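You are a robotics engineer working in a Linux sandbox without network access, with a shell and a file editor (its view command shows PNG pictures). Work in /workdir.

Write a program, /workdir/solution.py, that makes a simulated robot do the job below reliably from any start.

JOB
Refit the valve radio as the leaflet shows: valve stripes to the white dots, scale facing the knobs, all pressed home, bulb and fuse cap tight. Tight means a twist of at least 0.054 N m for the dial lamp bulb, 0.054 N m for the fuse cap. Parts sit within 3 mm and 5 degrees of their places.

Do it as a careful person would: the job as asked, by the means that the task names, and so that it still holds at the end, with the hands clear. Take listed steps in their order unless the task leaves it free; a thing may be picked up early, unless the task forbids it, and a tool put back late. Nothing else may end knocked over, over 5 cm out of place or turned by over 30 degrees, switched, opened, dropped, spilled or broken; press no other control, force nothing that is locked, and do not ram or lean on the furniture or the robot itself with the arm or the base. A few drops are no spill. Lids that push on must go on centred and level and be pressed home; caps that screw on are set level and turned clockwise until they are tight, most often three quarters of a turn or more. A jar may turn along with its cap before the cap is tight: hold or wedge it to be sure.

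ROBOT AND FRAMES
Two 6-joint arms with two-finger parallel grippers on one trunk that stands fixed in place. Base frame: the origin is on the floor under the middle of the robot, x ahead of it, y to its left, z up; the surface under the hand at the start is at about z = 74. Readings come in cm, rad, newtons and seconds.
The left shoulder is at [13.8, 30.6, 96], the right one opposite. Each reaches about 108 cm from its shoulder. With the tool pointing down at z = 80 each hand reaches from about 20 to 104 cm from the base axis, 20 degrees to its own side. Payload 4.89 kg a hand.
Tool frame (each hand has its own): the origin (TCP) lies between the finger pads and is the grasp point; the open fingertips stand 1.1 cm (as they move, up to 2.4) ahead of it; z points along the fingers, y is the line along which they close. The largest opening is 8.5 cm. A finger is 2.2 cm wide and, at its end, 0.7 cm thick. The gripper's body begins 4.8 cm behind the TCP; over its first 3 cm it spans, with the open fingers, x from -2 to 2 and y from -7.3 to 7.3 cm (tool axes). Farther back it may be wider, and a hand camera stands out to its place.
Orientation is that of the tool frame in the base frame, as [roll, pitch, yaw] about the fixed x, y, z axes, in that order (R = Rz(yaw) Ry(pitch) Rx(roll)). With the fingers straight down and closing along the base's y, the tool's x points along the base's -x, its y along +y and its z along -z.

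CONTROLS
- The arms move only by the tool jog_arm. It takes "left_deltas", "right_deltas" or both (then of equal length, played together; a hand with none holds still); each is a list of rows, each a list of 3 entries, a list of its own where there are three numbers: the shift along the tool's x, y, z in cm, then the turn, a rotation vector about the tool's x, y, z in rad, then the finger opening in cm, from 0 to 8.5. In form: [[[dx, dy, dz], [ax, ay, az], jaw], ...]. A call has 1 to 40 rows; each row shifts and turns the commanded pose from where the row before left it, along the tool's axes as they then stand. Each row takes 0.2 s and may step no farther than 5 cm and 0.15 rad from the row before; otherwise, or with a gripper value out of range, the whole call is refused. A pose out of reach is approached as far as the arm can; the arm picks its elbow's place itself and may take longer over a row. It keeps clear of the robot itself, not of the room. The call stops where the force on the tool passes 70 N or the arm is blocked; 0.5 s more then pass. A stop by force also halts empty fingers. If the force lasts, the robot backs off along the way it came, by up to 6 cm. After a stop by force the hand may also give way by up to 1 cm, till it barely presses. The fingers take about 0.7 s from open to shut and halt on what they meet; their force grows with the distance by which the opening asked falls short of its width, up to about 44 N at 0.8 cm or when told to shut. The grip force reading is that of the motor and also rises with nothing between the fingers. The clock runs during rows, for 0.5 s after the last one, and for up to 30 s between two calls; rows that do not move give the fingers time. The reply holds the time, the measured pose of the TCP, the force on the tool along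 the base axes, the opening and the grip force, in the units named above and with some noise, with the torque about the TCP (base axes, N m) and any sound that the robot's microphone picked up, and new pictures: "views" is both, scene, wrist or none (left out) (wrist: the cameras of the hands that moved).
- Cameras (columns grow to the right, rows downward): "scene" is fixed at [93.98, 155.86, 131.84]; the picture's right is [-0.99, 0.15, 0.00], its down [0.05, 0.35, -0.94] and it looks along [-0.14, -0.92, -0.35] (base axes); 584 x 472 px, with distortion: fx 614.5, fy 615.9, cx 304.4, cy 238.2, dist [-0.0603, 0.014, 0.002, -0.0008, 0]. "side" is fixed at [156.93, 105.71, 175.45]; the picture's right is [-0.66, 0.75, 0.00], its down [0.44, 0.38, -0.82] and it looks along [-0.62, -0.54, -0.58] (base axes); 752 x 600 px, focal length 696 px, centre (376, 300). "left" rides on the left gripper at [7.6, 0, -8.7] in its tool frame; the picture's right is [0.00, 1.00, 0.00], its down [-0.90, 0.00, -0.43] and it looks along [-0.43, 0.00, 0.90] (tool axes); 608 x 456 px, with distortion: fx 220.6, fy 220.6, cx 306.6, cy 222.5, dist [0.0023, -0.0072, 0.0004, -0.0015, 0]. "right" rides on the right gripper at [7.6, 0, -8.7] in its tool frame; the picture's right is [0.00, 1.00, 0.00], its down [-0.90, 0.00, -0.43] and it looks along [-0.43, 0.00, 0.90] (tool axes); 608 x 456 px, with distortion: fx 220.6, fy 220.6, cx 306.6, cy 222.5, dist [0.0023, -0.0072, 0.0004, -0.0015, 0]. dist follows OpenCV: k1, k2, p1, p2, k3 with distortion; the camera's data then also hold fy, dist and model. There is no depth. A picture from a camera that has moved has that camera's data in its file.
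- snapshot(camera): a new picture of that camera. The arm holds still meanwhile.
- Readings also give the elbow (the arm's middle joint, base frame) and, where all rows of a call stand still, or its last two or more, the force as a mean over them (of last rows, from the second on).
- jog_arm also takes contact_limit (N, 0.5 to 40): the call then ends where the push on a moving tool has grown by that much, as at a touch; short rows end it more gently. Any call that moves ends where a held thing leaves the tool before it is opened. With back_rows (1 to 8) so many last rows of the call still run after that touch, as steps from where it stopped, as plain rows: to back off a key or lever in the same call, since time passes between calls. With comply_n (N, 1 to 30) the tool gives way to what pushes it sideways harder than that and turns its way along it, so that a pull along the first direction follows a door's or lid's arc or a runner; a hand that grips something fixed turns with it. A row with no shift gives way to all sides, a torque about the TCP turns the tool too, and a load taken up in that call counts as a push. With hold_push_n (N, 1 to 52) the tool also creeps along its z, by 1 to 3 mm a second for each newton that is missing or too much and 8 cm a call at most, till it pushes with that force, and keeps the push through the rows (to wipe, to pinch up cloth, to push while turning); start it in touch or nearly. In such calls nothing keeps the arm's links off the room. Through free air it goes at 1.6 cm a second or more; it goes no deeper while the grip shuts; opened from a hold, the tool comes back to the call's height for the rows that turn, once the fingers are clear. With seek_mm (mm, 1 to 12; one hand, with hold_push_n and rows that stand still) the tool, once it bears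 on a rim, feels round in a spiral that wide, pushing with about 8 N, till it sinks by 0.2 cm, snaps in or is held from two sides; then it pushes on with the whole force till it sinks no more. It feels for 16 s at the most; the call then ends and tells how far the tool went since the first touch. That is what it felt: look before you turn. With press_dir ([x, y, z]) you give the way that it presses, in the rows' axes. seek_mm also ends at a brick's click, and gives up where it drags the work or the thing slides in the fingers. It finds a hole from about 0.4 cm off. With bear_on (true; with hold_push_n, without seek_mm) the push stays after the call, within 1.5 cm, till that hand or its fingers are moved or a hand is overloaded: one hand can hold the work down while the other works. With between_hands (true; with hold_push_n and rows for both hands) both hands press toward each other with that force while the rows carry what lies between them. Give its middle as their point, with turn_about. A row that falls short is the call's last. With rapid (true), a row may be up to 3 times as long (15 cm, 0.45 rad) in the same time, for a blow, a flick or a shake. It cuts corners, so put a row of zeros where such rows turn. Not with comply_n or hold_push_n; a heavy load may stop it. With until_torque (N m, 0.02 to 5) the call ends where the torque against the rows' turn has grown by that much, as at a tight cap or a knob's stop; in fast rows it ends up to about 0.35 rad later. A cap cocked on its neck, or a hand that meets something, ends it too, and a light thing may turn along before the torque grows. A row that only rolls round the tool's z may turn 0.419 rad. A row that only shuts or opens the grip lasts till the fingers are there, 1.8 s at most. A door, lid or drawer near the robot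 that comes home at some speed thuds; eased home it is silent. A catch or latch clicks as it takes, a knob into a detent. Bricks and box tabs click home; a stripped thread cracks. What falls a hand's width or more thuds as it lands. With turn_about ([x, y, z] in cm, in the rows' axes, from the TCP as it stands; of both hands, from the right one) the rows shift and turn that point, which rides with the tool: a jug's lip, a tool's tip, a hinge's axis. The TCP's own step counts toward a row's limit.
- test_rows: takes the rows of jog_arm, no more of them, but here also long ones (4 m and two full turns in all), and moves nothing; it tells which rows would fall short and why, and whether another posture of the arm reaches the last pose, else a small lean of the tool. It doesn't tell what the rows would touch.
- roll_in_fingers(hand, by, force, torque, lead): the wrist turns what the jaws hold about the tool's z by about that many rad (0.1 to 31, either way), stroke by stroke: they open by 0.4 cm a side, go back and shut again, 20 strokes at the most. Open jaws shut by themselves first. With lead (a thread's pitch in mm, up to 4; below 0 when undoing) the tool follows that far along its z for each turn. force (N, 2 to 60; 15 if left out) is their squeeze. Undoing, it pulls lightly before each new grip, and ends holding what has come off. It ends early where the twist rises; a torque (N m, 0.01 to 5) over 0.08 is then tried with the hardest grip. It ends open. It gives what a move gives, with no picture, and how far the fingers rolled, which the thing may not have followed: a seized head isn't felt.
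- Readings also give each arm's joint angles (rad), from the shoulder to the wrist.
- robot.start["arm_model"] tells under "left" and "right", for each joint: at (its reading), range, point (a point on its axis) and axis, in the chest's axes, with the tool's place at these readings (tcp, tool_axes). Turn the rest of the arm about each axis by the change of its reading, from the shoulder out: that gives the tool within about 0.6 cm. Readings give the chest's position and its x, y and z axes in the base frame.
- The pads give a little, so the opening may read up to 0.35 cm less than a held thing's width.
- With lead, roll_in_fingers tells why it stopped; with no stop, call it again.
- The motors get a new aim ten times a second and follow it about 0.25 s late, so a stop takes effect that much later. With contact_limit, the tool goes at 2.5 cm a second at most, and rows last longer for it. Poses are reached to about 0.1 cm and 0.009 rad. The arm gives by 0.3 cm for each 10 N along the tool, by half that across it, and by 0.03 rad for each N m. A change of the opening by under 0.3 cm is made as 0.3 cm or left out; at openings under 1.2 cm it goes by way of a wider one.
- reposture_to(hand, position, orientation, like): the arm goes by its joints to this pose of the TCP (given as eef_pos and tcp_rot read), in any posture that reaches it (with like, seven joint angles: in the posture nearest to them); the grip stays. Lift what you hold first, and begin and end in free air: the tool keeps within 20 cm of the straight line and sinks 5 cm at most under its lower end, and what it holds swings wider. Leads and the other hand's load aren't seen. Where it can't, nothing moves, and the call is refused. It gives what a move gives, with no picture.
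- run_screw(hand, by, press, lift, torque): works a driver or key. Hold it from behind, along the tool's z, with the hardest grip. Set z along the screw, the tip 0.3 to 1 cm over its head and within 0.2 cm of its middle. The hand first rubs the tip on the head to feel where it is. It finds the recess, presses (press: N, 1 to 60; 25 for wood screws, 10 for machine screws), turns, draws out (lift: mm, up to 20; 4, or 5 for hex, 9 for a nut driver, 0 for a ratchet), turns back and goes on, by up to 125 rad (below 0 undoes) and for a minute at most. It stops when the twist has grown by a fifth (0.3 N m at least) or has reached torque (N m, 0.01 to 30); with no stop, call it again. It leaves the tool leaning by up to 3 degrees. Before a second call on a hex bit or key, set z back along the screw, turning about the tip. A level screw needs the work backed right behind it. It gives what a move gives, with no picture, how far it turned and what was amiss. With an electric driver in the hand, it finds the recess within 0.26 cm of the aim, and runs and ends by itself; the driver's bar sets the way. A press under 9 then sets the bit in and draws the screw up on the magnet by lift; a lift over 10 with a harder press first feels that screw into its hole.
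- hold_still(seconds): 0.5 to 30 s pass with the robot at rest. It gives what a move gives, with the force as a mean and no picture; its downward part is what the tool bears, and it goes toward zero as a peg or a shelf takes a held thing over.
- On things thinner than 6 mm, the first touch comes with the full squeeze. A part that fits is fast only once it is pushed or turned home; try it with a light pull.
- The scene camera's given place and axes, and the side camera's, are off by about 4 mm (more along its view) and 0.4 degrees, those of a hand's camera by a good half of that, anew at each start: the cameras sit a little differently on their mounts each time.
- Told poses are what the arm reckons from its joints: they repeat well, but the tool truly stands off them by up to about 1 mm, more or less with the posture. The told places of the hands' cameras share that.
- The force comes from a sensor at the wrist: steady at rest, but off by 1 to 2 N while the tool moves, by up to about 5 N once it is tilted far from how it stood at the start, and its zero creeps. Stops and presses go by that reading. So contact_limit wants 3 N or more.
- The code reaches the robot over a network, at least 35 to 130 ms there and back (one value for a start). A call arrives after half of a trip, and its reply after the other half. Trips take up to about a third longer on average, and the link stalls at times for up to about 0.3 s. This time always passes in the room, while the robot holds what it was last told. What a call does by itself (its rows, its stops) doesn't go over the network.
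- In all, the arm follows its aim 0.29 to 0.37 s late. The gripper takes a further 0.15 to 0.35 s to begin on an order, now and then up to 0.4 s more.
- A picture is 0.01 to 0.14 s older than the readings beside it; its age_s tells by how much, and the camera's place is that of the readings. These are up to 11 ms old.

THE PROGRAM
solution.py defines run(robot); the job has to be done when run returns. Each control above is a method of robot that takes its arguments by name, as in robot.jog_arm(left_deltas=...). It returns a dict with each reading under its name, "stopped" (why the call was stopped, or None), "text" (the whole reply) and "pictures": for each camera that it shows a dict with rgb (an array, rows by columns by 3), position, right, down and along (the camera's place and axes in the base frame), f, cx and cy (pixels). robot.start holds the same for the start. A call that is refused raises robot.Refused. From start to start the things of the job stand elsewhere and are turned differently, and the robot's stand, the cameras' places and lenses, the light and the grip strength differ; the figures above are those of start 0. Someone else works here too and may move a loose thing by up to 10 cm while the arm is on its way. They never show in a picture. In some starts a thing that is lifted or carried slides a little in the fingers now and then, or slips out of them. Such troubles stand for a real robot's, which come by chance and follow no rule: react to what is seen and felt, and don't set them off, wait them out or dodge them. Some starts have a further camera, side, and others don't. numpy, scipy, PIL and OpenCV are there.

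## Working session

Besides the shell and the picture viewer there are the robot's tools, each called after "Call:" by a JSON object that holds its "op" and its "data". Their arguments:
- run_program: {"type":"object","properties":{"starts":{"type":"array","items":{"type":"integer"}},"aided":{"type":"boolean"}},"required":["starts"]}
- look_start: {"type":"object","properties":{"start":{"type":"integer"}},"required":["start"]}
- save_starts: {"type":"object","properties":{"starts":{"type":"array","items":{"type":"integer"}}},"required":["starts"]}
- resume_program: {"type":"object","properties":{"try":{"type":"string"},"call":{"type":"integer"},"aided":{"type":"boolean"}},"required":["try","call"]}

Start 0 reads:
time: 0.0
left_eef_pos: [43.53, 51.58, 103.48]
left_tcp_rot: [-3.142, 0.0, -3.141]
left_wrist_force: [0.0, 0.0, 0.0]
left_torque: [0.0, 0.0, 0.0]
left_opening: 8.53
left_grasp_force: 0.1
left_joint angles: [-0.604, -0.281, 0.0, 2.087, 1.806, 1.571, -0.604]
left_elbow: [-3.3, 34.7, 136.79]
right_eef_pos: [56.01, -0.75, 102.05]
right_tcp_rot: [-3.14, -0.002, 3.141]
right_wrist_force: [0.0, 0.0, 0.0]
right_torque: [0.0, 0.0, 0.0]
right_opening: 8.53
right_grasp_force: 0.1
right_joint angles: [0.482, 0.37, 0.0, 1.442, 1.81, 1.571, 0.482]
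right_elbow: [19.31, -34.3, 135.59]
chest position: [0.01, 0.0, 96.0]
chest axes: [[1.0, 0.0, 0.0], [0.0, 1.0, 0.0], [0.0, 0.0, 1.0]]
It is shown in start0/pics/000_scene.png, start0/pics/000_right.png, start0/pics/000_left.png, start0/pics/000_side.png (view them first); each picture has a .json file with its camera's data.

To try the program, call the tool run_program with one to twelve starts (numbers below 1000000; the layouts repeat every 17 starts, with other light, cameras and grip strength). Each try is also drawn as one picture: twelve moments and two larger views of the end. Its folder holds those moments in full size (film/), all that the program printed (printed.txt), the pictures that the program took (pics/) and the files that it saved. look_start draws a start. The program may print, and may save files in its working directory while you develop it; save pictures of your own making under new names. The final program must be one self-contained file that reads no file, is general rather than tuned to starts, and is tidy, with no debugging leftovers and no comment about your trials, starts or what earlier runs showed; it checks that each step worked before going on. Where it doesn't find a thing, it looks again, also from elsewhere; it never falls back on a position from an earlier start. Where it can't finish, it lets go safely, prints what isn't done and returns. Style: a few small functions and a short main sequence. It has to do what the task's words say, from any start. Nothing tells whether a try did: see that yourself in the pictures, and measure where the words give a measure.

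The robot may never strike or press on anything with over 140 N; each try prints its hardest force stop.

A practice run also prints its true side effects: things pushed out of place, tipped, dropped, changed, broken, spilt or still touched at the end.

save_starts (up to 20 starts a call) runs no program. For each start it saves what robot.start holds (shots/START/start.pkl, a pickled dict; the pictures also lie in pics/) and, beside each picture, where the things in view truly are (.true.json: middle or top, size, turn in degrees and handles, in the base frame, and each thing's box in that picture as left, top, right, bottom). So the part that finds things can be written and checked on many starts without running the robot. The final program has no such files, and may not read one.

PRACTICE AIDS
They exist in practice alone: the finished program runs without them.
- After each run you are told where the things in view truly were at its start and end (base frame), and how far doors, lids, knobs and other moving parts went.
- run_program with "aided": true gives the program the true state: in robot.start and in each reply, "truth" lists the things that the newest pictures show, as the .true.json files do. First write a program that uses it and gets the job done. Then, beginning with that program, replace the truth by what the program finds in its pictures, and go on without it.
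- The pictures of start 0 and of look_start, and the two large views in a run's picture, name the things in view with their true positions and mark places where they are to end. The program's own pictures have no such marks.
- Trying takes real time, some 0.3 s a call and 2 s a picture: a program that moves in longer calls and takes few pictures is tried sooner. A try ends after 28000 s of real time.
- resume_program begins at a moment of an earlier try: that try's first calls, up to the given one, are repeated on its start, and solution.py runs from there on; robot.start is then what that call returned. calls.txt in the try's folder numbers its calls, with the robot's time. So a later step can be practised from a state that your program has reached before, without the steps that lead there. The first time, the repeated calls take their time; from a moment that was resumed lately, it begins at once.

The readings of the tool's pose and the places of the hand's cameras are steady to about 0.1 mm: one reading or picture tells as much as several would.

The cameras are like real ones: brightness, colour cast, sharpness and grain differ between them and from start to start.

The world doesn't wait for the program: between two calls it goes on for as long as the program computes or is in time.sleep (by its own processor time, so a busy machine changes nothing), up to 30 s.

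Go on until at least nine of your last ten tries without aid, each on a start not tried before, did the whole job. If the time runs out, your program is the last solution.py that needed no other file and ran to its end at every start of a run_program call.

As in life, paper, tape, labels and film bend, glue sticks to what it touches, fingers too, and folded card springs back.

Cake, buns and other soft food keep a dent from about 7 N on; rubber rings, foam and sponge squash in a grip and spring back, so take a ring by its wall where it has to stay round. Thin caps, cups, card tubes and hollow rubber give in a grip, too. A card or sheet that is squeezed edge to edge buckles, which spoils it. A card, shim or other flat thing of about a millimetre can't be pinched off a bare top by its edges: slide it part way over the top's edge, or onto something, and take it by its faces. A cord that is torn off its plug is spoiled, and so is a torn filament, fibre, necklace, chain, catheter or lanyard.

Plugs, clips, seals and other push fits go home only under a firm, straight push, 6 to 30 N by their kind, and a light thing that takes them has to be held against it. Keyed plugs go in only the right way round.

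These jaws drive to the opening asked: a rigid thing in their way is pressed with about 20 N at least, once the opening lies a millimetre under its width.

```bash
cd /workdir; ls -laR . | head -50; nproc; free -g; python3 -c "import cv2, scipy, numpy; print(cv2.__version__, scipy.__version__, numpy.__version__)"; cat start0/pics/*.json
```

```text
.:
total 16
drwxr-xr-x  4 agent agent 4096 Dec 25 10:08 .
drwxr-xr-x 22 root  root  4096 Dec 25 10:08 ..
drwxr-xr-x  2 agent agent 4096 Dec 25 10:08 pics
drwxr-xr-x  3 agent agent 4096 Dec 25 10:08 start0

./pics:
total 8
drwxr-xr-x 2 agent agent 4096 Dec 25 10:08 .
drwxr-xr-x 4 agent agent 4096 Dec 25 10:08 ..

./start0:
total 12
drwxr-xr-x 3 agent agent 4096 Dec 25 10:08 .
drwxr-xr-x 4 agent agent 4096 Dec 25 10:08 ..
drwxr-xr-x 2 agent agent 4096 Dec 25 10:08 pics

./start0/pics:
total 1804
drwxr-xr-x 2 agent agent   4096 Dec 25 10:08 .
drwxr-xr-x 3 agent agent   4096 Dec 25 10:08 ..
-rw-r--r-- 1 agent agent    271 Jan  1  1970 000_left.json
-rw-r--r-- 1 agent agent 343118 Jan  1  1970 000_left.png
-rw-r--r-- 1 agent agent    273 Jan  1  1970 000_right.json
-rw-r--r-- 1 agent agent 350389 Jan  1  1970 000_right.png
-rw-r--r-- 1 agent agent    273 Jan  1  1970 000_scene.json
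-rw-r--r-- 1 agent agent 367920 Jan  1  1970 000_scene.png
-rw-r--r-- 1 agent agent    198 Jan  1  1970 000_side.json
-rw-r--r-- 1 agent agent 755774 Jan  1  1970 000_side.png
2
               total        used        free      shared  buff/cache   available
Mem:               3           0           3           0           0           3
Swap:              0           0           0
4.12.0 1.16.1 2.3.5
{"position": [35.94, 51.5, 112.17], "right": [-0.0006, 1.0, 0.0009], "down": [0.9023, 0.0002, 0.4312], "along": [0.4312, 0.0011, -0.9023], "f": 220.6, "cx": 306.6, "cy": 222.5, "fy": 220.6, "dist": [0.0023, -0.0072, 0.0004, -0.0015, 0], "model": "radial", "age_s": 0.106}{"position": [48.52, -0.74, 110.79], "right": [-0.0002, 1.0, -0.0004], "down": [0.9027, 0.0003, 0.4302], "along": [0.4302, -0.0002, -0.9027], "f": 220.6, "cx": 306.6, "cy": 222.5, "fy": 220.6, "dist": [0.0023, -0.0072, 0.0004, -0.0015, 0], "model": "radial", "age_s": 0.08}{"position": [93.98, 155.86, 131.84], "right": [-0.9881, 0.1537, 0.0], "down": [0.0545, 0.3505, -0.935], "along": [-0.1437, -0.9239, -0.3547], "f": 614.5, "cx": 304.4, "cy": 238.2, "fy": 615.9, "dist": [-0.0603, 0.014, 0.002, -0.0008, 0], "model": "radial", "age_s": 0.082}{"position": [156.93, 105.71, 175.45], "right": [-0.6564, 0.7544, 0.0], "down": [0.4362, 0.3796, -0.8159], "along": [-0.6155, -0.5355, -0.5782], "f": 695.7, "cx": 376.0, "cy": 300.0, "age_s": 0.083}
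```

View /workdir/start0/pics/000_scene.png

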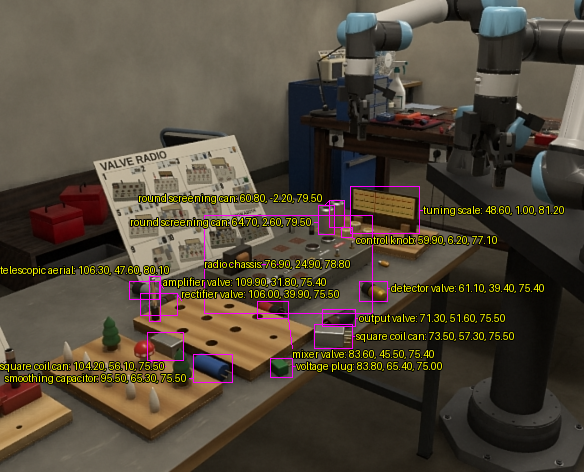

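View /workdir/start0/pics/000_right.png

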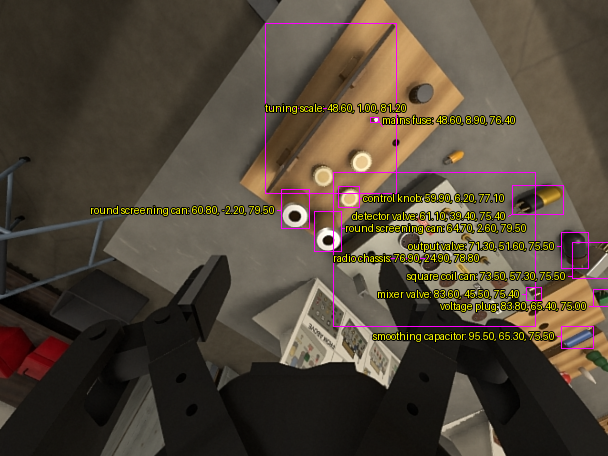

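View /workdir/start0/pics/000_left.png

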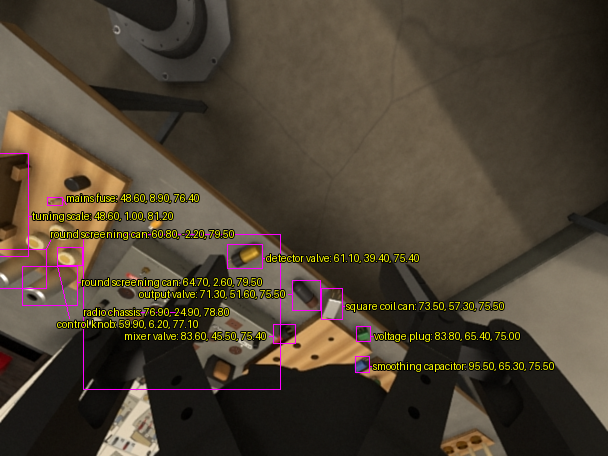

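View /workdir/start0/pics/000_side.png

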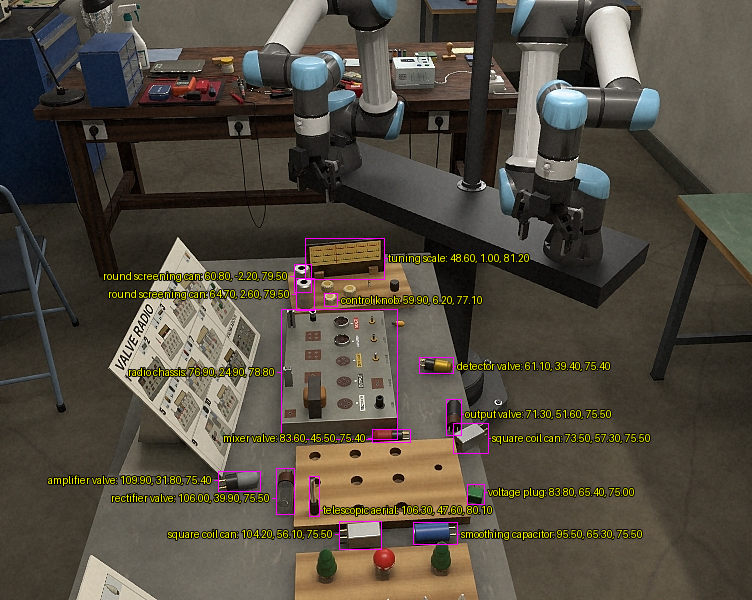

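Call:
{"op": "save_starts", "data": {"starts": [0,1,2,3,4,5,6,7,8,9,10,11,12,13,14,15,16]}}

```text
shots/0: start.pkl, pics/000_scene.true.json, pics/000_right.true.json, pics/000_left.true.json, pics/000_side.true.json
shots/1: start.pkl, pics/000_scene.true.json, pics/000_right.true.json, pics/000_left.true.json, pics/000_side.true.json
shots/2: start.pkl, pics/000_scene.true.json, pics/000_right.true.json, pics/000_left.true.json, pics/000_side.true.json
shots/3: start.pkl, pics/000_scene.true.json, pics/000_right.true.json, pics/000_left.true.json, pics/000_side.true.json
shots/4: start.pkl, pics/000_scene.true.json, pics/000_right.true.json, pics/000_left.true.json, pics/000_side.true.json
shots/5: start.pkl, pics/000_scene.true.json, pics/000_right.true.json, pics/000_left.true.json, pics/000_side.true.json
shots/6: start.pkl, pics/000_scene.true.json, pics/000_right.true.json, pics/000_left.true.json, pics/000_side.true.json
shots/7: start.pkl, pics/000_scene.true.json, pics/000_right.true.json, pics/000_left.true.json, pics/000_side.true.json
shots/8: start.pkl, pics/000_scene.true.json, pics/000_right.true.json, pics/000_left.true.json, pics/000_side.true.json
shots/9: start.pkl, pics/000_scene.true.json, pics/000_right.true.json, pics/000_left.true.json, pics/000_side.true.json
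shots/10: start.pkl, pics/000_scene.true.json, pics/000_right.true.json, pics/000_left.true.json, pics/000_side.true.json
shots/11: start.pkl, pics/000_scene.true.json, pics/000_right.true.json, pics/000_left.true.json, pics/000_side.true.json
shots/12: start.pkl, pics/000_scene.true.json, pics/000_right.true.json, pics/000_left.true.json, pics/000_side.true.json
shots/13: start.pkl, pics/000_scene.true.json, pics/000_right.true.json, pics/000_left.true.json, pics/000_side.true.json
shots/14: start.pkl, pics/000_scene.true.json, pics/000_right.true.json, pics/000_left.true.json, pics/000_side.true.json
shots/15: start.pkl, pics/000_scene.true.json, pics/000_right.true.json, pics/000_left.true.json, pics/000_side.true.json
shots/16: start.pkl, pics/000_scene.true.json, pics/000_right.true.json, pics/000_left.true.json, pics/000_side.true.json
```

```bash
cd /workdir; ls shots/0 shots/0/pics; cat shots/0/pics/000_side.true.json; echo; python3 -c "
import pickle
d=pickle.load(open('shots/0/start.pkl','rb'))
for k,v in d.items():
    if k=='pictures':
        for c,p in v.items(): print(c,{a:(b.shape if a=='rgb' else b) for a,b in p.items()})
    else: print(k,v)
"
```

```text
shots/0:
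pics
start.pkl

shots/0/pics:
000_left.json
000_left.png
000_left.true.json
000_right.json
000_right.png
000_right.true.json
000_scene.json
000_scene.png
000_scene.true.json
000_side.json
000_side.png
000_side.true.json
{"time_s": 0.0, "things": [{"name": "radio chassis", "centre": [76.9, 24.9, 78.8], "size": [35.0, 22.5, 9.6], "yaw": -135.0, "tilt": 0, "foot_top_z": [74.0, 83.6], "box": [281, 309, 397, 439]}, {"name": "mains fuse", "centre": [48.6, 8.9, 76.4], "size": [0.6, 0.6, 3.2], "yaw": -129.0, "tilt": 0, "foot_top_z": [74.8, 78.0]}, {"name": "tuning scale", "centre": [48.6, 1.0, 81.2], "size": [19.8, 0.4, 10.0], "yaw": 141.0, "tilt": 0, "foot_top_z": [76.2, 86.2], "box": [305, 238, 384, 279]}, {"name": "rectifier valve", "centre": [106.0, 39.9, 75.5], "size": [3.0, 3.0, 9.1], "yaw": -136.0, "tilt": 90, "foot_top_z": [74.0, 77.0], "box": [276, 468, 294, 514]}, {"name": "output valve", "centre": [71.3, 51.6, 75.5], "size": [3.0, 3.0, 8.5], "yaw": 35.0, "tilt": 90, "foot_top_z": [74.0, 77.0], "box": [446, 399, 461, 435]}, {"name": "detector valve", "centre": [61.1, 39.4, 75.4], "size": [2.9, 2.9, 7.3], "yaw": 161.0, "tilt": 92, "foot_top_z": [73.8, 77.1], "box": [419, 357, 453, 373]}, {"name": "amplifier valve", "centre": [109.9, 31.8, 75.4], "size": [2.9, 2.9, 7.3], "yaw": 77.0, "tilt": 92, "foot_top_z": [73.7, 77.1], "box": [218, 471, 260, 491]}, {"name": "mixer valve", "centre": [83.6, 45.5, 75.4], "size": [2.9, 2.9, 7.3], "yaw": -130.0, "tilt": 92, "foot_top_z": [73.6, 77.2], "box": [372, 429, 410, 442]}, {"name": "square coil can", "centre": [104.2, 56.1, 75.5], "size": [3.0, 3.0, 6.9], "yaw": 137.0, "tilt": 90, "foot_top_z": [74.0, 77.0], "box": [339, 521, 381, 549]}, {"name": "square coil can", "centre": [73.5, 57.3, 75.5], "size": [3.0, 3.0, 6.9], "yaw": 85.0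, "tilt": 90, "foot_top_z": [74.0, 77.0], "box": [453, 423, 488, 453]}, {"name": "smoothing capacitor", "centre": [95.5, 65.3, 75.5], "size": [3.1, 3.1, 7.1], "yaw": 46.0, "tilt": 90, "foot_top_z": [73.7, 77.3], "box": [413, 522, 457, 544]}, {"name": "voltage plug", "centre": [83.8, 65.4, 75.0], "size": [2.0, 2.8, 3.5], "yaw": -153.0, "tilt": 90, "foot_top_z": [74.0, 76.0], "box": [467, 484, 484, 504]}, {"name": "telescopic aerial", "centre": [106.3, 47.6, 80.1], "size": [1.6, 1.6, 10.1], "yaw": -45.0, "tilt": 0, "foot_top_z": [75.1, 85.2], "box": [309, 476, 319, 516]}, {"name": "round screening can", "centre": [64.7, 2.6, 79.5], "size": [4.0, 4.0, 6.7], "yaw": -129.0, "tilt": 0, "foot_top_z": [76.2, 82.9], "box": [296, 278, 314, 310]}, {"name": "round screening can", "centre": [60.8, -2.2, 79.5], "size": [4.0, 4.0, 6.7], "yaw": -129.0, "tilt": 0, "foot_top_z": [76.2, 82.9], "box": [294, 264, 311, 292]}, {"name": "control knob", "centre": [59.9, 6.2, 77.1], "size": [3.0, 3.0, 1.8], "yaw": -129.0, "tilt": 0, "foot_top_z": [76.2, 78.0], "box": [324, 293, 337, 306]}]}
stopped None
text time: 0.0
left_eef_pos: [43.53, 51.58, 103.48]
left_tcp_rot: [-3.142, 0.0, -3.141]
left_wrist_force: [0.0, 0.0, 0.0]
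left_torque: [0.0, 0.0, 0.0]
left_opening: 8.53
left_grasp_force: 0.1
left_joint angles: [-0.604, -0.281, 0.0, 2.087, 1.806, 1.571, -0.604]
left_elbow: [-3.3, 34.7, 136.79]
right_eef_pos: [56.01, -0.75, 102.05]
right_tcp_rot: [-3.14, -0.002, 3.141]
right_wrist_force: [0.0, 0.0, 0.0]
right_torque: [0.0, 0.0, 0.0]
right_opening: 8.53
right_grasp_force: 0.1
right_joint angles: [0.482, 0.37, 0.0, 1.442, 1.81, 1.571, 0.482]
right_elbow: [19.31, -34.3, 135.59]
chest position: [0.01, 0.0, 96.0]
chest axes: [[1.0, 0.0, 0.0], [0.0, 1.0, 0.0], [0.0, 0.0, 1.0]]
time 0.0
left_eef_pos [43.53, 51.58, 103.48]
left_tcp_rot [-3.142, 0.0, -3.141]
left_wrist_force [0.0, 0.0, 0.0]
left_torque [0.0, 0.0, 0.0]
left_opening 8.53
left_grasp_force 0.1
left_joint angles [-0.604, -0.281, 0.0, 2.087, 1.806, 1.571, -0.604]
left_elbow [-3.3, 34.7, 136.79]
right_eef_pos [56.01, -0.75, 102.05]
right_tcp_rot [-3.14, -0.002, 3.141]
right_wrist_force [0.0, 0.0, 0.0]
right_torque [0.0, 0.0, 0.0]
right_opening 8.53
right_grasp_force 0.1
right_joint angles [0.482, 0.37, 0.0, 1.442, 1.81, 1.571, 0.482]
right_elbow [19.31, -34.3, 135.59]
chest position [0.01, 0.0, 96.0]
chest axes [[1.0, 0.0, 0.0], [0.0, 1.0, 0.0], [0.0, 0.0, 1.0]]
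scene {'position': array([ 93.98, 155.86, 131.84]), 'right': array([-0.9881,  0.1537,  0.    ]), 'down': array([ 0.0545,  0.3505, -0.935 ]), 'along': array([-0.1437, -0.9239, -0.3547]), 'f': 614.5, 'cx': 304.4, 'cy': 238.2, 'fy': 615.9, 'dist': array([-0.0603,  0.014 ,  0.002 , -0.0008,  0.    ]), 'model': 'radial', 'age_s': 0.082, 'rgb': (472, 584, 3)}
right {'position': array([ 48.52,  -0.74, 110.79]), 'right': array([-2.e-04,  1.e+00, -4.e-04]), 'down': array([9.027e-01, 3.000e-04, 4.302e-01]), 'along': array([ 4.302e-01, -2.000e-04, -9.027e-01]), 'f': 220.6, 'cx': 306.6, 'cy': 222.5, 'fy': 220.6, 'dist': array([ 0.0023, -0.0072,  0.0004, -0.0015,  0.    ]), 'model': 'radial', 'age_s': 0.08, 'rgb': (456, 608, 3)}
left {'position': array([ 35.94,  51.5 , 112.17]), 'right': array([-6.e-04,  1.e+00,  9.e-04]), 'down': array([9.023e-01, 2.000e-04, 4.312e-01]), 'along': array([ 0.4312,  0.0011, -0.9023]), 'f': 220.6, 'cx': 306.6, 'cy': 222.5, 'fy': 220.6, 'dist': array([ 0.0023, -0.0072,  0.0004, -0.0015,  0.    ]), 'model': 'radial', 'age_s': 0.106, 'rgb': (456, 608, 3)}
side {'position': array([156.93, 105.71, 175.45]), 'right': array([-0.6564,  0.7544,  0.    ]), 'down': array([ 0.4362,  0.3796, -0.8159]), 'along': array([-0.6155, -0.5355, -0.5782]), 'f': 695.7, 'cx': 376.0, 'cy': 300.0, 'age_s': 0.083, 'rgb': (600, 752, 3)}
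arm_model {'left': {'at': [-0.60319, -0.28117, 0.0, 2.08776, 1.80694, 1.5708, -0.60319], 'range': [[-2.96706, 2.96706], [-1.65806, 1.95477], [0.0, 0.0], [0.03491, 2.86234], [-1.15192, 4.76475], [-2.96706, 2.96706], [-3.05433, 3.05433]], 'point': [[6.0, 42.0, 0.0], [13.83, 30.64, 0.0], [13.83, 30.64, 0.0], [-3.31, 34.73, 40.83], [28.07, 56.36, 31.67], [35.28, 45.9, 31.67], [43.51, 51.57, 21.68]], 'axis': [[0.0, 0.0, -1.0], [-0.5673, 0.8235, 0.0], [0.0, 0.0, 0.0], [-0.5673, 0.8235, 0.0], [0.5673, -0.8235, 0.0], [0.8235, 0.5673, 0.0003], [-0.0002, -0.0002, 1.0]], 'slides': [False, False, False, False, False, False, False], 'tcp': [43.52, 51.58, 7.47], 'tool_axes': [[-1.0, -0.0001, -0.0002], [-0.0001, 1.0, 0.0002], [0.0002, 0.0002, -1.0]]}, 'right': {'at': [0.48171, 0.37036, 0.0, 1.44094, 1.80991, 1.57115, 0.48206], 'range': [[-2.96706, 2.96706], [-1.65806, 1.95477], [0.0, 0.0], [0.03491, 2.86234], [-1.15192, 4.76475], [-2.96706, 2.96706], [-3.05433, 3.05433]], 'point': [[6.0, -42.0, 0.0], [-0.39, -29.77, 0.0], [-0.39, -29.77, 0.0], [19.31, -34.25, 39.62], [53.05, -16.62, 30.28], [47.17, -5.36, 30.28], [56.02, -0.74, 20.27]], 'axis': [[0.0, 0.0, 1.0], [-0.4632, 0.8862, 0.0], [0.0, 0.0, 0.0], [-0.4632, 0.8862, 0.0], [0.4632, -0.8862, 0.0], [-0.8862, -0.4632, 0.0014], [-0.001, -0.001, -1.0]], 'slides': [False, False, False, False, False, False, False], 'tcp': [56.0, -0.75, 6.06], 'tool_axes': [[-1.0, 0.0003, 0.001], [0.0003, 1.0, -0.001], [-0.001, -0.001, -1.0]]}}
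```

View /workdir/shots/0/pics/000_side.png

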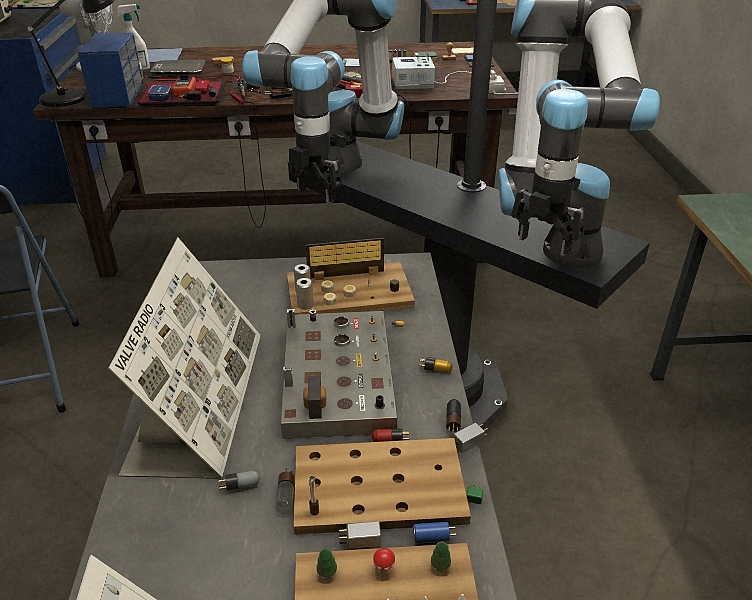

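```bash
cd /workdir; mkdir -p v; cat > mont.py <<'E'
import sys,cv2,numpy as np
def mont(files,out,cols,scale=1):
    ims=[cv2.imread(f) if isinstance(f,str) else f for f in files]
    h=max(i.shape[0] for i in ims);w=max(i.shape[1] for i in ims)
    rows=(len(ims)+cols-1)//cols
    M=np.zeros((rows*h,cols*w,3),np.uint8)
    for k,i in enumerate(ims):
        M[k//cols*h:k//cols*h+i.shape[0],k%cols*w:k%cols*w+i.shape[1]]=i
    if scale!=1: M=cv2.resize(M,None,fx=scale,fy=scale,interpolation=cv2.INTER_AREA if scale<1 else cv2.INTER_CUBIC)
    cv2.imwrite(out,M)
if __name__=='__main__':
    mont(sys.argv[4:],sys.argv[1],int(sys.argv[2]),float(sys.argv[3]))
E
python3 mont.py v/a.png 3 0.85 shots/{1,2,3,4,5,6}/pics/000_side.png; python3 mont.py v/b.png 3 0.85 shots/{7,8,9,10,11,12}/pics/000_side.png
python3 - <<'E'
import json,glob,pickle
for s in range(17):
    T={}
    for f in glob.glob(f'shots/{s}/pics/*.true.json'):
        for t in json.load(open(f))['things']:
            T[(t['name'],tuple(t['centre']))]=t
    d=pickle.load(open(f'shots/{s}/start.pkl','rb'))
    print('---',s,d['left_eef_pos'],d['right_eef_pos'],d['chest position'],d['arm_model']['left']['point'][0], len(T))
    if s<4:
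      for k in sorted(T): t=T[k];print('  ',t['name'],t['centre'],t['size'],t['yaw'],t['tilt'],t['foot_top_z'],{a:b for a,b in t.items() if a not in('name','centre','size','yaw','tilt','foot_top_z','box')})
    else:
      for k in sorted(T):
        t=T[k]
        if 'chassis' in k[0]: print('  ',t['name'],t['centre'],t['size'],t['yaw'],t['tilt'],t['foot_top_z'])
E
```

```text
--- 0 [43.53, 51.58, 103.48] [56.01, -0.75, 102.05] [0.01, 0.0, 96.0] [6.0, 42.0, 0.0] 16
   amplifier valve [109.9, 31.8, 75.4] [2.9, 2.9, 7.3] 77.0 92 [73.7, 77.1] {}
   control knob [59.9, 6.2, 77.1] [3.0, 3.0, 1.8] -129.0 0 [76.2, 78.0] {}
   detector valve [61.1, 39.4, 75.4] [2.9, 2.9, 7.3] 161.0 92 [73.8, 77.1] {}
   mains fuse [48.6, 8.9, 76.4] [0.6, 0.6, 3.2] -129.0 0 [74.8, 78.0] {}
   mixer valve [83.6, 45.5, 75.4] [2.9, 2.9, 7.3] -130.0 92 [73.6, 77.2] {}
   output valve [71.3, 51.6, 75.5] [3.0, 3.0, 8.5] 35.0 90 [74.0, 77.0] {}
   radio chassis [76.9, 24.9, 78.8] [35.0, 22.5, 9.6] -135.0 0 [74.0, 83.6] {}
   rectifier valve [106.0, 39.9, 75.5] [3.0, 3.0, 9.1] -136.0 90 [74.0, 77.0] {}
   round screening can [60.8, -2.2, 79.5] [4.0, 4.0, 6.7] -129.0 0 [76.2, 82.9] {}
   round screening can [64.7, 2.6, 79.5] [4.0, 4.0, 6.7] -129.0 0 [76.2, 82.9] {}
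   smoothing capacitor [95.5, 65.3, 75.5] [3.1, 3.1, 7.1] 46.0 90 [73.7, 77.3] {}
   square coil can [73.5, 57.3, 75.5] [3.0, 3.0, 6.9] 85.0 90 [74.0, 77.0] {}
   square coil can [104.2, 56.1, 75.5] [3.0, 3.0, 6.9] 137.0 90 [74.0, 77.0] {}
   telescopic aerial [106.3, 47.6, 80.1] [1.6, 1.6, 10.1] -45.0 0 [75.1, 85.2] {}
   tuning scale [48.6, 1.0, 81.2] [19.8, 0.4, 10.0] 141.0 0 [76.2, 86.2] {}
   voltage plug [83.8, 65.4, 75.0] [2.0, 2.8, 3.5] -153.0 90 [74.0, 76.0] {}
--- 1 [43.02, 48.8, 100.14] [56.01, -2.09, 102.97] [-0.01, 0.01, 96.02] [6.0, 42.0, 0.0] 16
   amplifier valve [101.1, 38.0, 75.4] [2.9, 2.9, 7.3] -45.0 92 [73.8, 77.1] {}
   control knob [56.6, 5.0, 77.1] [3.0, 3.0, 1.8] -151.0 0 [76.2, 78.0] {}
   detector valve [74.3, 62.4, 77.6] [2.9, 2.9, 7.3] 167.0 0 [74.0, 81.3] {}
   mains fuse [47.1, 11.7, 76.4] [0.6, 0.6, 3.2] -151.0 0 [74.8, 78.0] {}
   mixer valve [104.4, 45.6, 77.6] [2.9, 2.9, 7.3] -106.0 0 [74.0, 81.3] {}
   output valve [74.0, 51.8, 75.5] [3.0, 3.0, 8.5] -99.0 90 [74.0, 77.0] {}
   radio chassis [73.4, 28.5, 78.8] [35.0, 22.5, 9.6] -135.0 0 [74.0, 83.6] {}
   rectifier valve [108.3, 49.3, 75.5] [3.0, 3.0, 9.1] 77.0 90 [74.0, 77.0] {}
   round screening can [54.3, -3.1, 79.5] [4.0, 4.0, 6.7] -151.0 0 [76.2, 82.9] {}
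   round screening can [59.7, -0.1, 79.5] [4.0, 4.0, 6.7] -151.0 0 [76.2, 82.9] {}
   smoothing capacitor [70.7, 58.4, 75.5] [3.1, 3.1, 7.1] -106.0 90 [74.0, 77.1] {}
   square coil can [57.2, 33.0, 75.5] [3.0, 3.0, 6.9] -163.0 90 [74.0, 77.0] {}
   square coil can [102.1, 58.7, 75.5] [3.0, 3.0, 6.9] 131.0 90 [74.0, 77.0] {}
   telescopic aerial [102.7, 51.1, 80.1] [1.6, 1.6, 10.1] -45.0 0 [75.1, 85.2] {}
   tuning scale [44.2, 4.4, 81.2] [19.8, 0.4, 10.0] 119.0 0 [76.2, 86.2] {}
   voltage plug [67.5, 48.6, 75.0] [2.0, 2.8, 3.5] 126.0 90 [74.0, 76.0] {}
--- 2 [42.34, 43.13, 109.72] [56.03, 0.03, 103.57] [-0.01, 0.0, 95.98] [6.0, 42.0, 0.0] 16
   amplifier valve [88.8, 71.7, 75.4] [2.9, 2.9, 7.3] -156.0 92 [73.6, 77.2] {}
   control knob [51.0, 10.8, 77.1] [3.0, 3.0, 1.8] -140.0 0 [76.2, 78.0] {}
   detector valve [72.5, 50.3, 75.4] [2.9, 2.9, 7.3] 98.0 92 [73.8, 77.1] {}
   mains fuse [40.5, 15.7, 76.4] [0.6, 0.6, 3.2] -140.0 0 [74.8, 78.0] {}
   mixer valve [95.2, 36.7, 75.4] [2.9, 2.9, 7.3] 144.0 92 [73.8, 77.1] {}
   output valve [68.8, 56.1, 75.5] [3.0, 3.0, 8.5] -23.0 90 [74.0, 77.0] {}
   radio chassis [73.4, 28.5, 78.8] [35.0, 22.5, 9.6] -135.0 0 [74.0, 83.6] {}
   rectifier valve [98.3, 46.7, 79.6] [3.0, 3.0, 9.1] -45.0 0 [75.1, 84.2] {}
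   round screening can [50.2, 2.3, 79.5] [4.0, 4.0, 6.7] -140.0 0 [76.2, 82.9] {}
   round screening can [55.0, 6.3, 79.5] [4.0, 4.0, 6.7] -140.0 0 [76.2, 82.9] {}
   smoothing capacitor [108.1, 46.1, 75.5] [3.1, 3.1, 7.1] -3.0 90 [74.0, 77.1] {}
   square coil can [77.9, 67.6, 75.5] [3.0, 3.0, 6.9] 109.0 90 [74.0, 77.0] {}
   square coil can [92.1, 61.7, 78.5] [3.0, 3.0, 6.9] -45.0 0 [75.1, 82.0] {}
   telescopic aerial [102.7, 51.1, 80.1] [1.6, 1.6, 10.1] -45.0 0 [75.1, 85.2] {}
   tuning scale [38.9, 7.9, 81.2] [19.8, 0.4, 10.0] 130.0 0 [76.2, 86.2] {}
   voltage plug [69.7, 44.3, 75.0] [2.0, 2.8, 3.5] -61.0 90 [74.0, 76.0] {}
--- 3 [44.51, 50.85, 106.35] [56.11, -1.14, 105.22] [0.01, 0.01, 96.0] [6.0, 42.0, 0.0] 16
   amplifier valve [65.4, 54.9, 75.4] [2.9, 2.9, 7.3] 56.0 92 [73.6, 77.2] {}
   control knob [59.3, 16.1, 77.1] [3.0, 3.0, 1.8] -139.0 0 [76.2, 78.0] {}
   detector valve [82.8, 73.2, 75.4] [2.9, 2.9, 7.3] 100.0 92 [73.6, 77.2] {}
   mains fuse [48.7, 20.8, 76.4] [0.6, 0.6, 3.2] -139.0 0 [74.8, 78.0] {}
   mixer valve [69.1, 46.2, 75.4] [2.9, 2.9, 7.3] 26.0 92 [73.8, 77.1] {}
   output valve [76.8, 54.6, 75.5] [3.0, 3.0, 8.5] 45.0 90 [74.0, 77.0] {}
   radio chassis [76.9, 32.0, 78.8] [35.0, 22.5, 9.6] -135.0 0 [74.0, 83.6] {}
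   rectifier valve [100.8, 38.8, 75.5] [3.0, 3.0, 9.1] 158.0 90 [74.0, 77.0] {}
   round screening can [58.7, 7.6, 79.5] [4.0, 4.0, 6.7] -139.0 0 [76.2, 82.9] {}
   round screening can [63.4, 11.7, 79.5] [4.0, 4.0, 6.7] -139.0 0 [76.2, 82.9] {}
   smoothing capacitor [70.0, 57.6, 75.5] [3.1, 3.1, 7.1] 14.0 90 [74.0, 77.1] {}
   square coil can [96.1, 66.3, 78.5] [3.0, 3.0, 6.9] -46.0 0 [75.1, 82.0] {}
   square coil can [107.2, 47.2, 75.5] [3.0, 3.0, 6.9] 46.0 90 [74.0, 77.0] {}
   telescopic aerial [106.5, 55.5, 80.1] [1.6, 1.6, 10.1] -46.0 0 [75.1, 85.2] {}
   tuning scale [47.3, 13.0, 81.2] [19.8, 0.4, 10.0] 131.0 0 [76.2, 86.2] {}
   voltage plug [78.3, 67.4, 75.0] [2.0, 2.8, 3.5] 25.0 90 [74.0, 76.0] {}
--- 4 [46.77, 45.55, 103.48] [56.02, -0.87, 109.64] [-0.01, -0.0, 96.02] [6.0, 42.0, 0.0] 16
   radio chassis [73.7, 29.3, 78.8] [35.0, 22.5, 9.6] 38.0 0 [74.0, 83.6]
--- 5 [55.9, 4.16, 106.8] [45.07, -57.01, 104.05] [-0.0, 0.0, 95.97] [6.0, 42.0, 0.0] 16
   radio chassis [72.0, -36.8, 78.8] [35.0, 22.5, 9.6] 180.0 0 [74.0, 83.6]
--- 6 [54.22, 49.56, 107.15] [56.02, 0.36, 104.06] [-0.01, -0.01, 96.01] [6.0, 42.0, 0.0] 16
   radio chassis [73.4, 28.5, 78.8] [35.0, 22.5, 9.6] -135.0 0 [74.0, 83.6]
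--- 7 [41.31, 51.66, 107.62] [56.03, 0.15, 106.41] [0.03, -0.0, 95.99] [6.0, 42.0, 0.0] 16
   radio chassis [64.9, 35.4, 78.8] [35.0, 22.5, 9.6] 135.0 0 [74.0, 83.6]
--- 8 [47.6, 59.13, 99.93] [55.53, 7.78, 103.65] [-0.01, -0.0, 95.99] [6.0, 42.0, 0.0] 16
   radio chassis [73.4, 28.5, 78.8] [35.0, 22.5, 9.6] -135.0 0 [74.0, 83.6]
--- 9 [56.0, -2.86, 106.6] [54.8, -56.9, 102.17] [-0.0, 0.0, 95.98] [6.0, 42.0, 0.0] 16
   radio chassis [69.9, -32.9, 78.8] [35.0, 22.5, 9.6] 94.0 0 [74.0, 83.6]
--- 10 [55.75, 57.59, 100.8] [55.95, -1.02, 108.01] [0.01, -0.01, 96.01] [6.0, 42.0, 0.0] 16
   radio chassis [76.9, 24.9, 78.8] [35.0, 22.5, 9.6] -135.0 0 [74.0, 83.6]
--- 11 [51.15, 54.07, 107.13] [55.99, -2.2, 107.34] [0.01, -0.01, 96.01] [6.0, 42.0, 0.0] 16
   radio chassis [70.5, 24.3, 78.8] [35.0, 22.5, 9.6] -58.0 0 [74.0, 83.6]
--- 12 [53.59, 50.19, 104.02] [47.22, 4.3, 99.95] [0.02, 0.01, 95.99] [6.0, 42.0, 0.0] 16
   radio chassis [73.4, 28.5, 78.8] [35.0, 22.5, 9.6] -135.0 0 [74.0, 83.6]
--- 13 [39.64, 52.03, 108.86] [55.86, 4.4, 104.81] [0.02, 0.02, 96.01] [6.0, 42.0, 0.0] 16
   radio chassis [73.4, 28.5, 78.8] [35.0, 22.5, 9.6] -135.0 0 [74.0, 83.6]
--- 14 [51.69, 55.21, 102.21] [56.08, 2.27, 102.53] [-0.01, -0.01, 96.0] [6.0, 42.0, 0.0] 16
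   radio chassis [73.4, 28.5, 78.8] [35.0, 22.5, 9.6] -135.0 0 [74.0, 83.6]
--- 15 [56.56, 55.26, 107.81] [56.02, 0.15, 107.14] [0.01, -0.0, 95.99] [6.0, 42.0, 0.0] 16
   radio chassis [76.9, 24.9, 78.8] [35.0, 22.5, 9.6] -135.0 0 [74.0, 83.6]
--- 16 [41.06, 50.03, 105.1] [47.37, 2.39, 110.64] [-0.01, -0.0, 96.0] [6.0, 42.0, 0.0] 16
   radio chassis [73.4, 28.5, 78.8] [35.0, 22.5, 9.6] -135.0 0 [74.0, 83.6]
```

View /workdir/v/a.png

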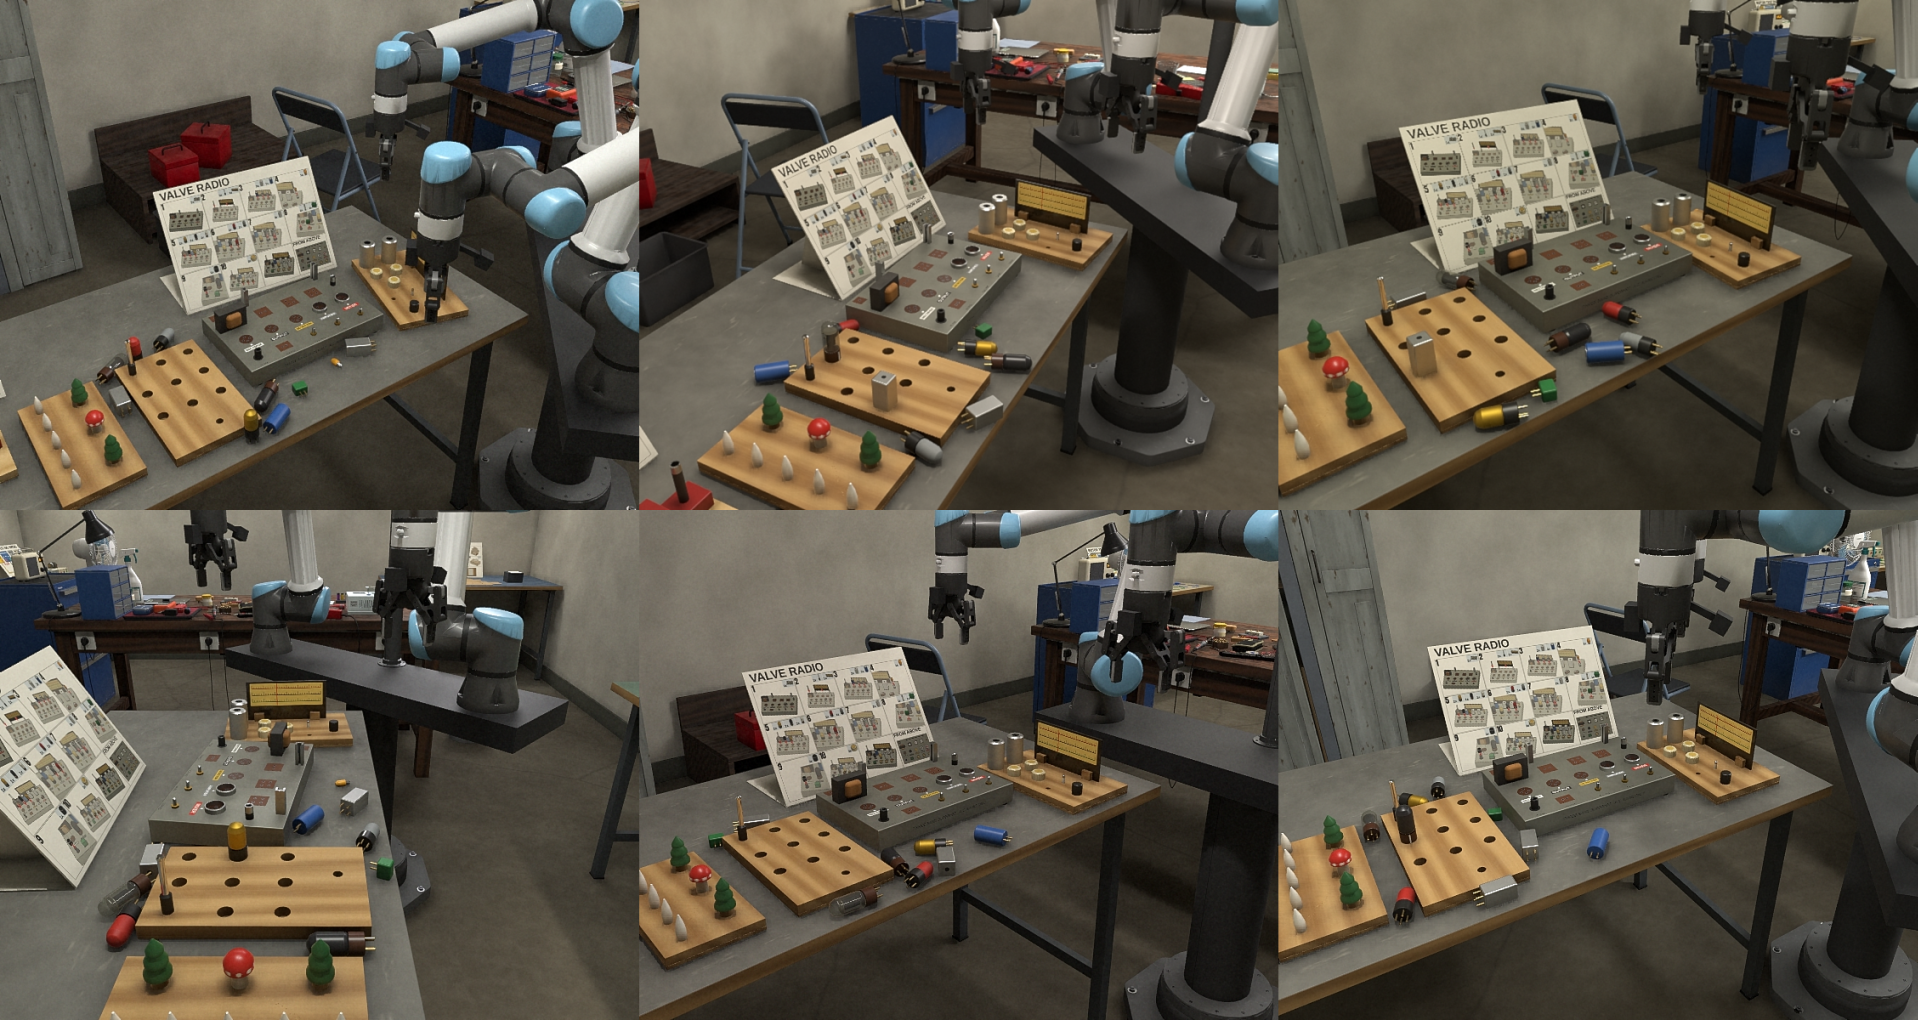

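```bash
cd /workdir; python3 mont.py v/c.png 2 0.85 shots/{13,14,15,16}/pics/000_side.png; python3 - <<'E'
import json,glob,pickle
for s in range(17):
    T={}
    for f in glob.glob(f'shots/{s}/pics/*.true.json'):
        for t in json.load(open(f))['things']:
            T[(t['name'],tuple(t['centre']))]=t
    print('---',s)
    if s>=4:
      print(' | '.join(f"{T[k]['name'][:6]} {T[k]['centre'][0]:.0f},{T[k]['centre'][1]:.0f},{T[k]['centre'][2]:.1f} t{T[k]['tilt']}" + (f" y{T[k]['yaw']:.0f}" if T[k]['name'][:4] in('radi','tuni') else '') for k in sorted(T) if T[k]['name'][:4] not in ('roun','cont','main')))
E
```

```text
--- 0
--- 1
--- 2
--- 3
--- 4
amplif 69,57,75.4 t92 | detect 88,48,78.7 t0 | mixer  107,48,75.4 t92 | output 90,70,75.5 t90 | radio  74,29,78.8 t0 y38 | rectif 104,43,75.5 t90 | smooth 73,46,75.6 t90 | square 62,47,75.5 t90 | square 97,38,75.5 t90 | telesc 103,51,80.1 t0 | tuning 42,7,81.2 t0 y139 | voltag 74,64,75.4 t90
--- 5
amplif 81,-51,75.4 t93 | detect 82,-19,75.4 t92 | mixer  90,-13,75.4 t92 | output 91,-19,75.5 t90 | radio  72,-37,78.8 t0 y180 | rectif 103,-13,75.5 t90 | smooth 71,-14,75.5 t90 | square 84,-14,75.5 t90 | square 103,-49,75.5 t90 | telesc 108,-43,80.1 t0 | tuning 36,-27,81.2 t0 y89 | voltag 111,-48,75.0 t90
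--- 6
amplif 102,36,75.4 t92 | detect 105,43,75.4 t92 | mixer  90,71,75.4 t92 | output 97,56,79.3 t0 | radio  73,28,78.8 t0 y-135 | rectif 108,53,75.5 t90 | smooth 64,49,75.5 t90 | square 76,52,75.5 t90 | square 77,65,75.5 t90 | telesc 103,51,80.1 t0 | tuning 44,7,81.2 t0 y134 | voltag 87,42,75.0 t90
--- 7
amplif 108,60,75.4 t92 | detect 82,41,75.4 t92 | mixer  69,56,75.4 t92 | output 83,48,75.5 t90 | radio  65,35,78.8 t0 y135 | rectif 104,49,75.5 t90 | smooth 75,58,75.5 t90 | square 98,42,75.5 t90 | square 109,54,75.5 t90 | telesc 103,58,80.1 t0 | tuning 45,13,81.2 t0 y129 | voltag 99,69,75.0 t90
--- 8
amplif 108,45,75.4 t92 | detect 88,48,78.7 t0 | mixer  102,58,75.4 t92 | output 68,48,75.5 t90 | radio  73,28,78.8 t0 y-135 | rectif 74,64,75.5 t90 | smooth 101,37,75.5 t90 | square 73,54,75.5 t90 | square 97,32,75.5 t90 | telesc 103,51,80.1 t0 | tuning 43,4,81.2 t0 y121 | voltag 66,53,75.0 t90
--- 9
amplif 103,-34,78.7 t0 | detect 86,-41,75.4 t92 | mixer  102,-54,75.4 t92 | output 111,-48,75.5 t90 | radio  70,-33,78.8 t0 y94 | rectif 102,-42,79.6 t0 | smooth 91,-43,75.5 t90 | square 88,-50,75.5 t90 | square 92,-12,75.5 t90 | telesc 109,-42,80.1 t0 | tuning 35,-30,81.2 t0 y94 | voltag 90,-24,75.0 t90
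--- 10
amplif 102,36,75.4 t92 | detect 104,56,75.4 t92 | mixer  75,45,75.4 t92 | output 101,53,79.3 t0 | radio  77,25,78.8 t0 y-135 | rectif 95,23,75.5 t90 | smooth 111,41,75.5 t90 | square 72,55,75.5 t90 | square 84,66,75.5 t90 | telesc 106,48,80.1 t0 | tuning 52,-5,81.2 t0 y128 | voltag 57,39,75.0 t90
--- 11
amplif 92,68,75.4 t92 | detect 94,34,75.4 t92 | mixer  104,35,75.4 t92 | output 88,37,75.5 t90 | radio  70,24,78.8 t0 y-58 | rectif 111,42,75.5 t90 | smooth 84,40,75.5 t90 | square 97,28,75.5 t90 | square 105,56,75.5 t90 | telesc 106,48,80.1 t0 | tuning 46,4,81.2 t0 y138 | voltag 73,50,75.0 t90
--- 12
amplif 97,35,75.4 t92 | detect 83,53,78.7 t0 | mixer  72,57,75.4 t92 | output 107,53,75.5 t90 | radio  73,28,78.8 t0 y-135 | rectif 102,40,75.5 t90 | smooth 88,57,78.6 t0 | square 73,49,75.5 t90 | square 77,66,75.5 t90 | telesc 103,51,80.1 t0 | tuning 41,9,81.2 t0 y138 | voltag 92,62,76.8 t0
--- 13
amplif 102,39,75.4 t92 | detect 106,47,75.4 t92 | mixer  112,49,75.4 t92 | output 78,67,75.5 t90 | radio  73,28,78.8 t0 y-135 | rectif 98,47,79.6 t0 | smooth 67,46,75.5 t90 | square 72,57,75.5 t90 | square 102,60,75.5 t90 | telesc 103,51,80.1 t0 | tuning 48,-1,81.2 t0 y143 | voltag 70,53,75.0 t90
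--- 14
amplif 82,48,75.4 t92 | detect 74,54,75.4 t92 | mixer  106,46,75.4 t92 | output 102,58,75.5 t90 | radio  73,28,78.8 t0 y-135 | rectif 101,40,75.5 t90 | smooth 64,47,75.5 t90 | square 66,52,75.5 t90 | square 72,47,75.5 t90 | telesc 103,51,80.1 t0 | tuning 40,8,81.2 t0 y135 | voltag 96,32,75.0 t90
--- 15
amplif 95,39,78.7 t0 | detect 74,48,75.4 t92 | mixer  94,49,78.7 t0 | output 71,41,75.5 t90 | radio  77,25,78.8 t0 y-135 | rectif 105,26,75.5 t90 | smooth 111,40,75.5 t90 | square 72,57,75.5 t90 | square 96,63,75.5 t90 | telesc 104,48,80.1 t0 | tuning 49,5,81.2 t0 y132 | voltag 64,33,75.0 t90
--- 16
amplif 112,49,75.4 t92 | detect 77,53,75.4 t92 | mixer  65,55,75.4 t92 | output 70,59,75.5 t90 | radio  73,28,78.8 t0 y-135 | rectif 99,38,75.5 t90 | smooth 107,42,75.5 t90 | square 75,67,75.5 t90 | square 82,73,75.5 t90 | telesc 102,52,80.1 t0 | tuning 42,5,81.2 t0 y140 | voltag 58,45,75.0 t90
```

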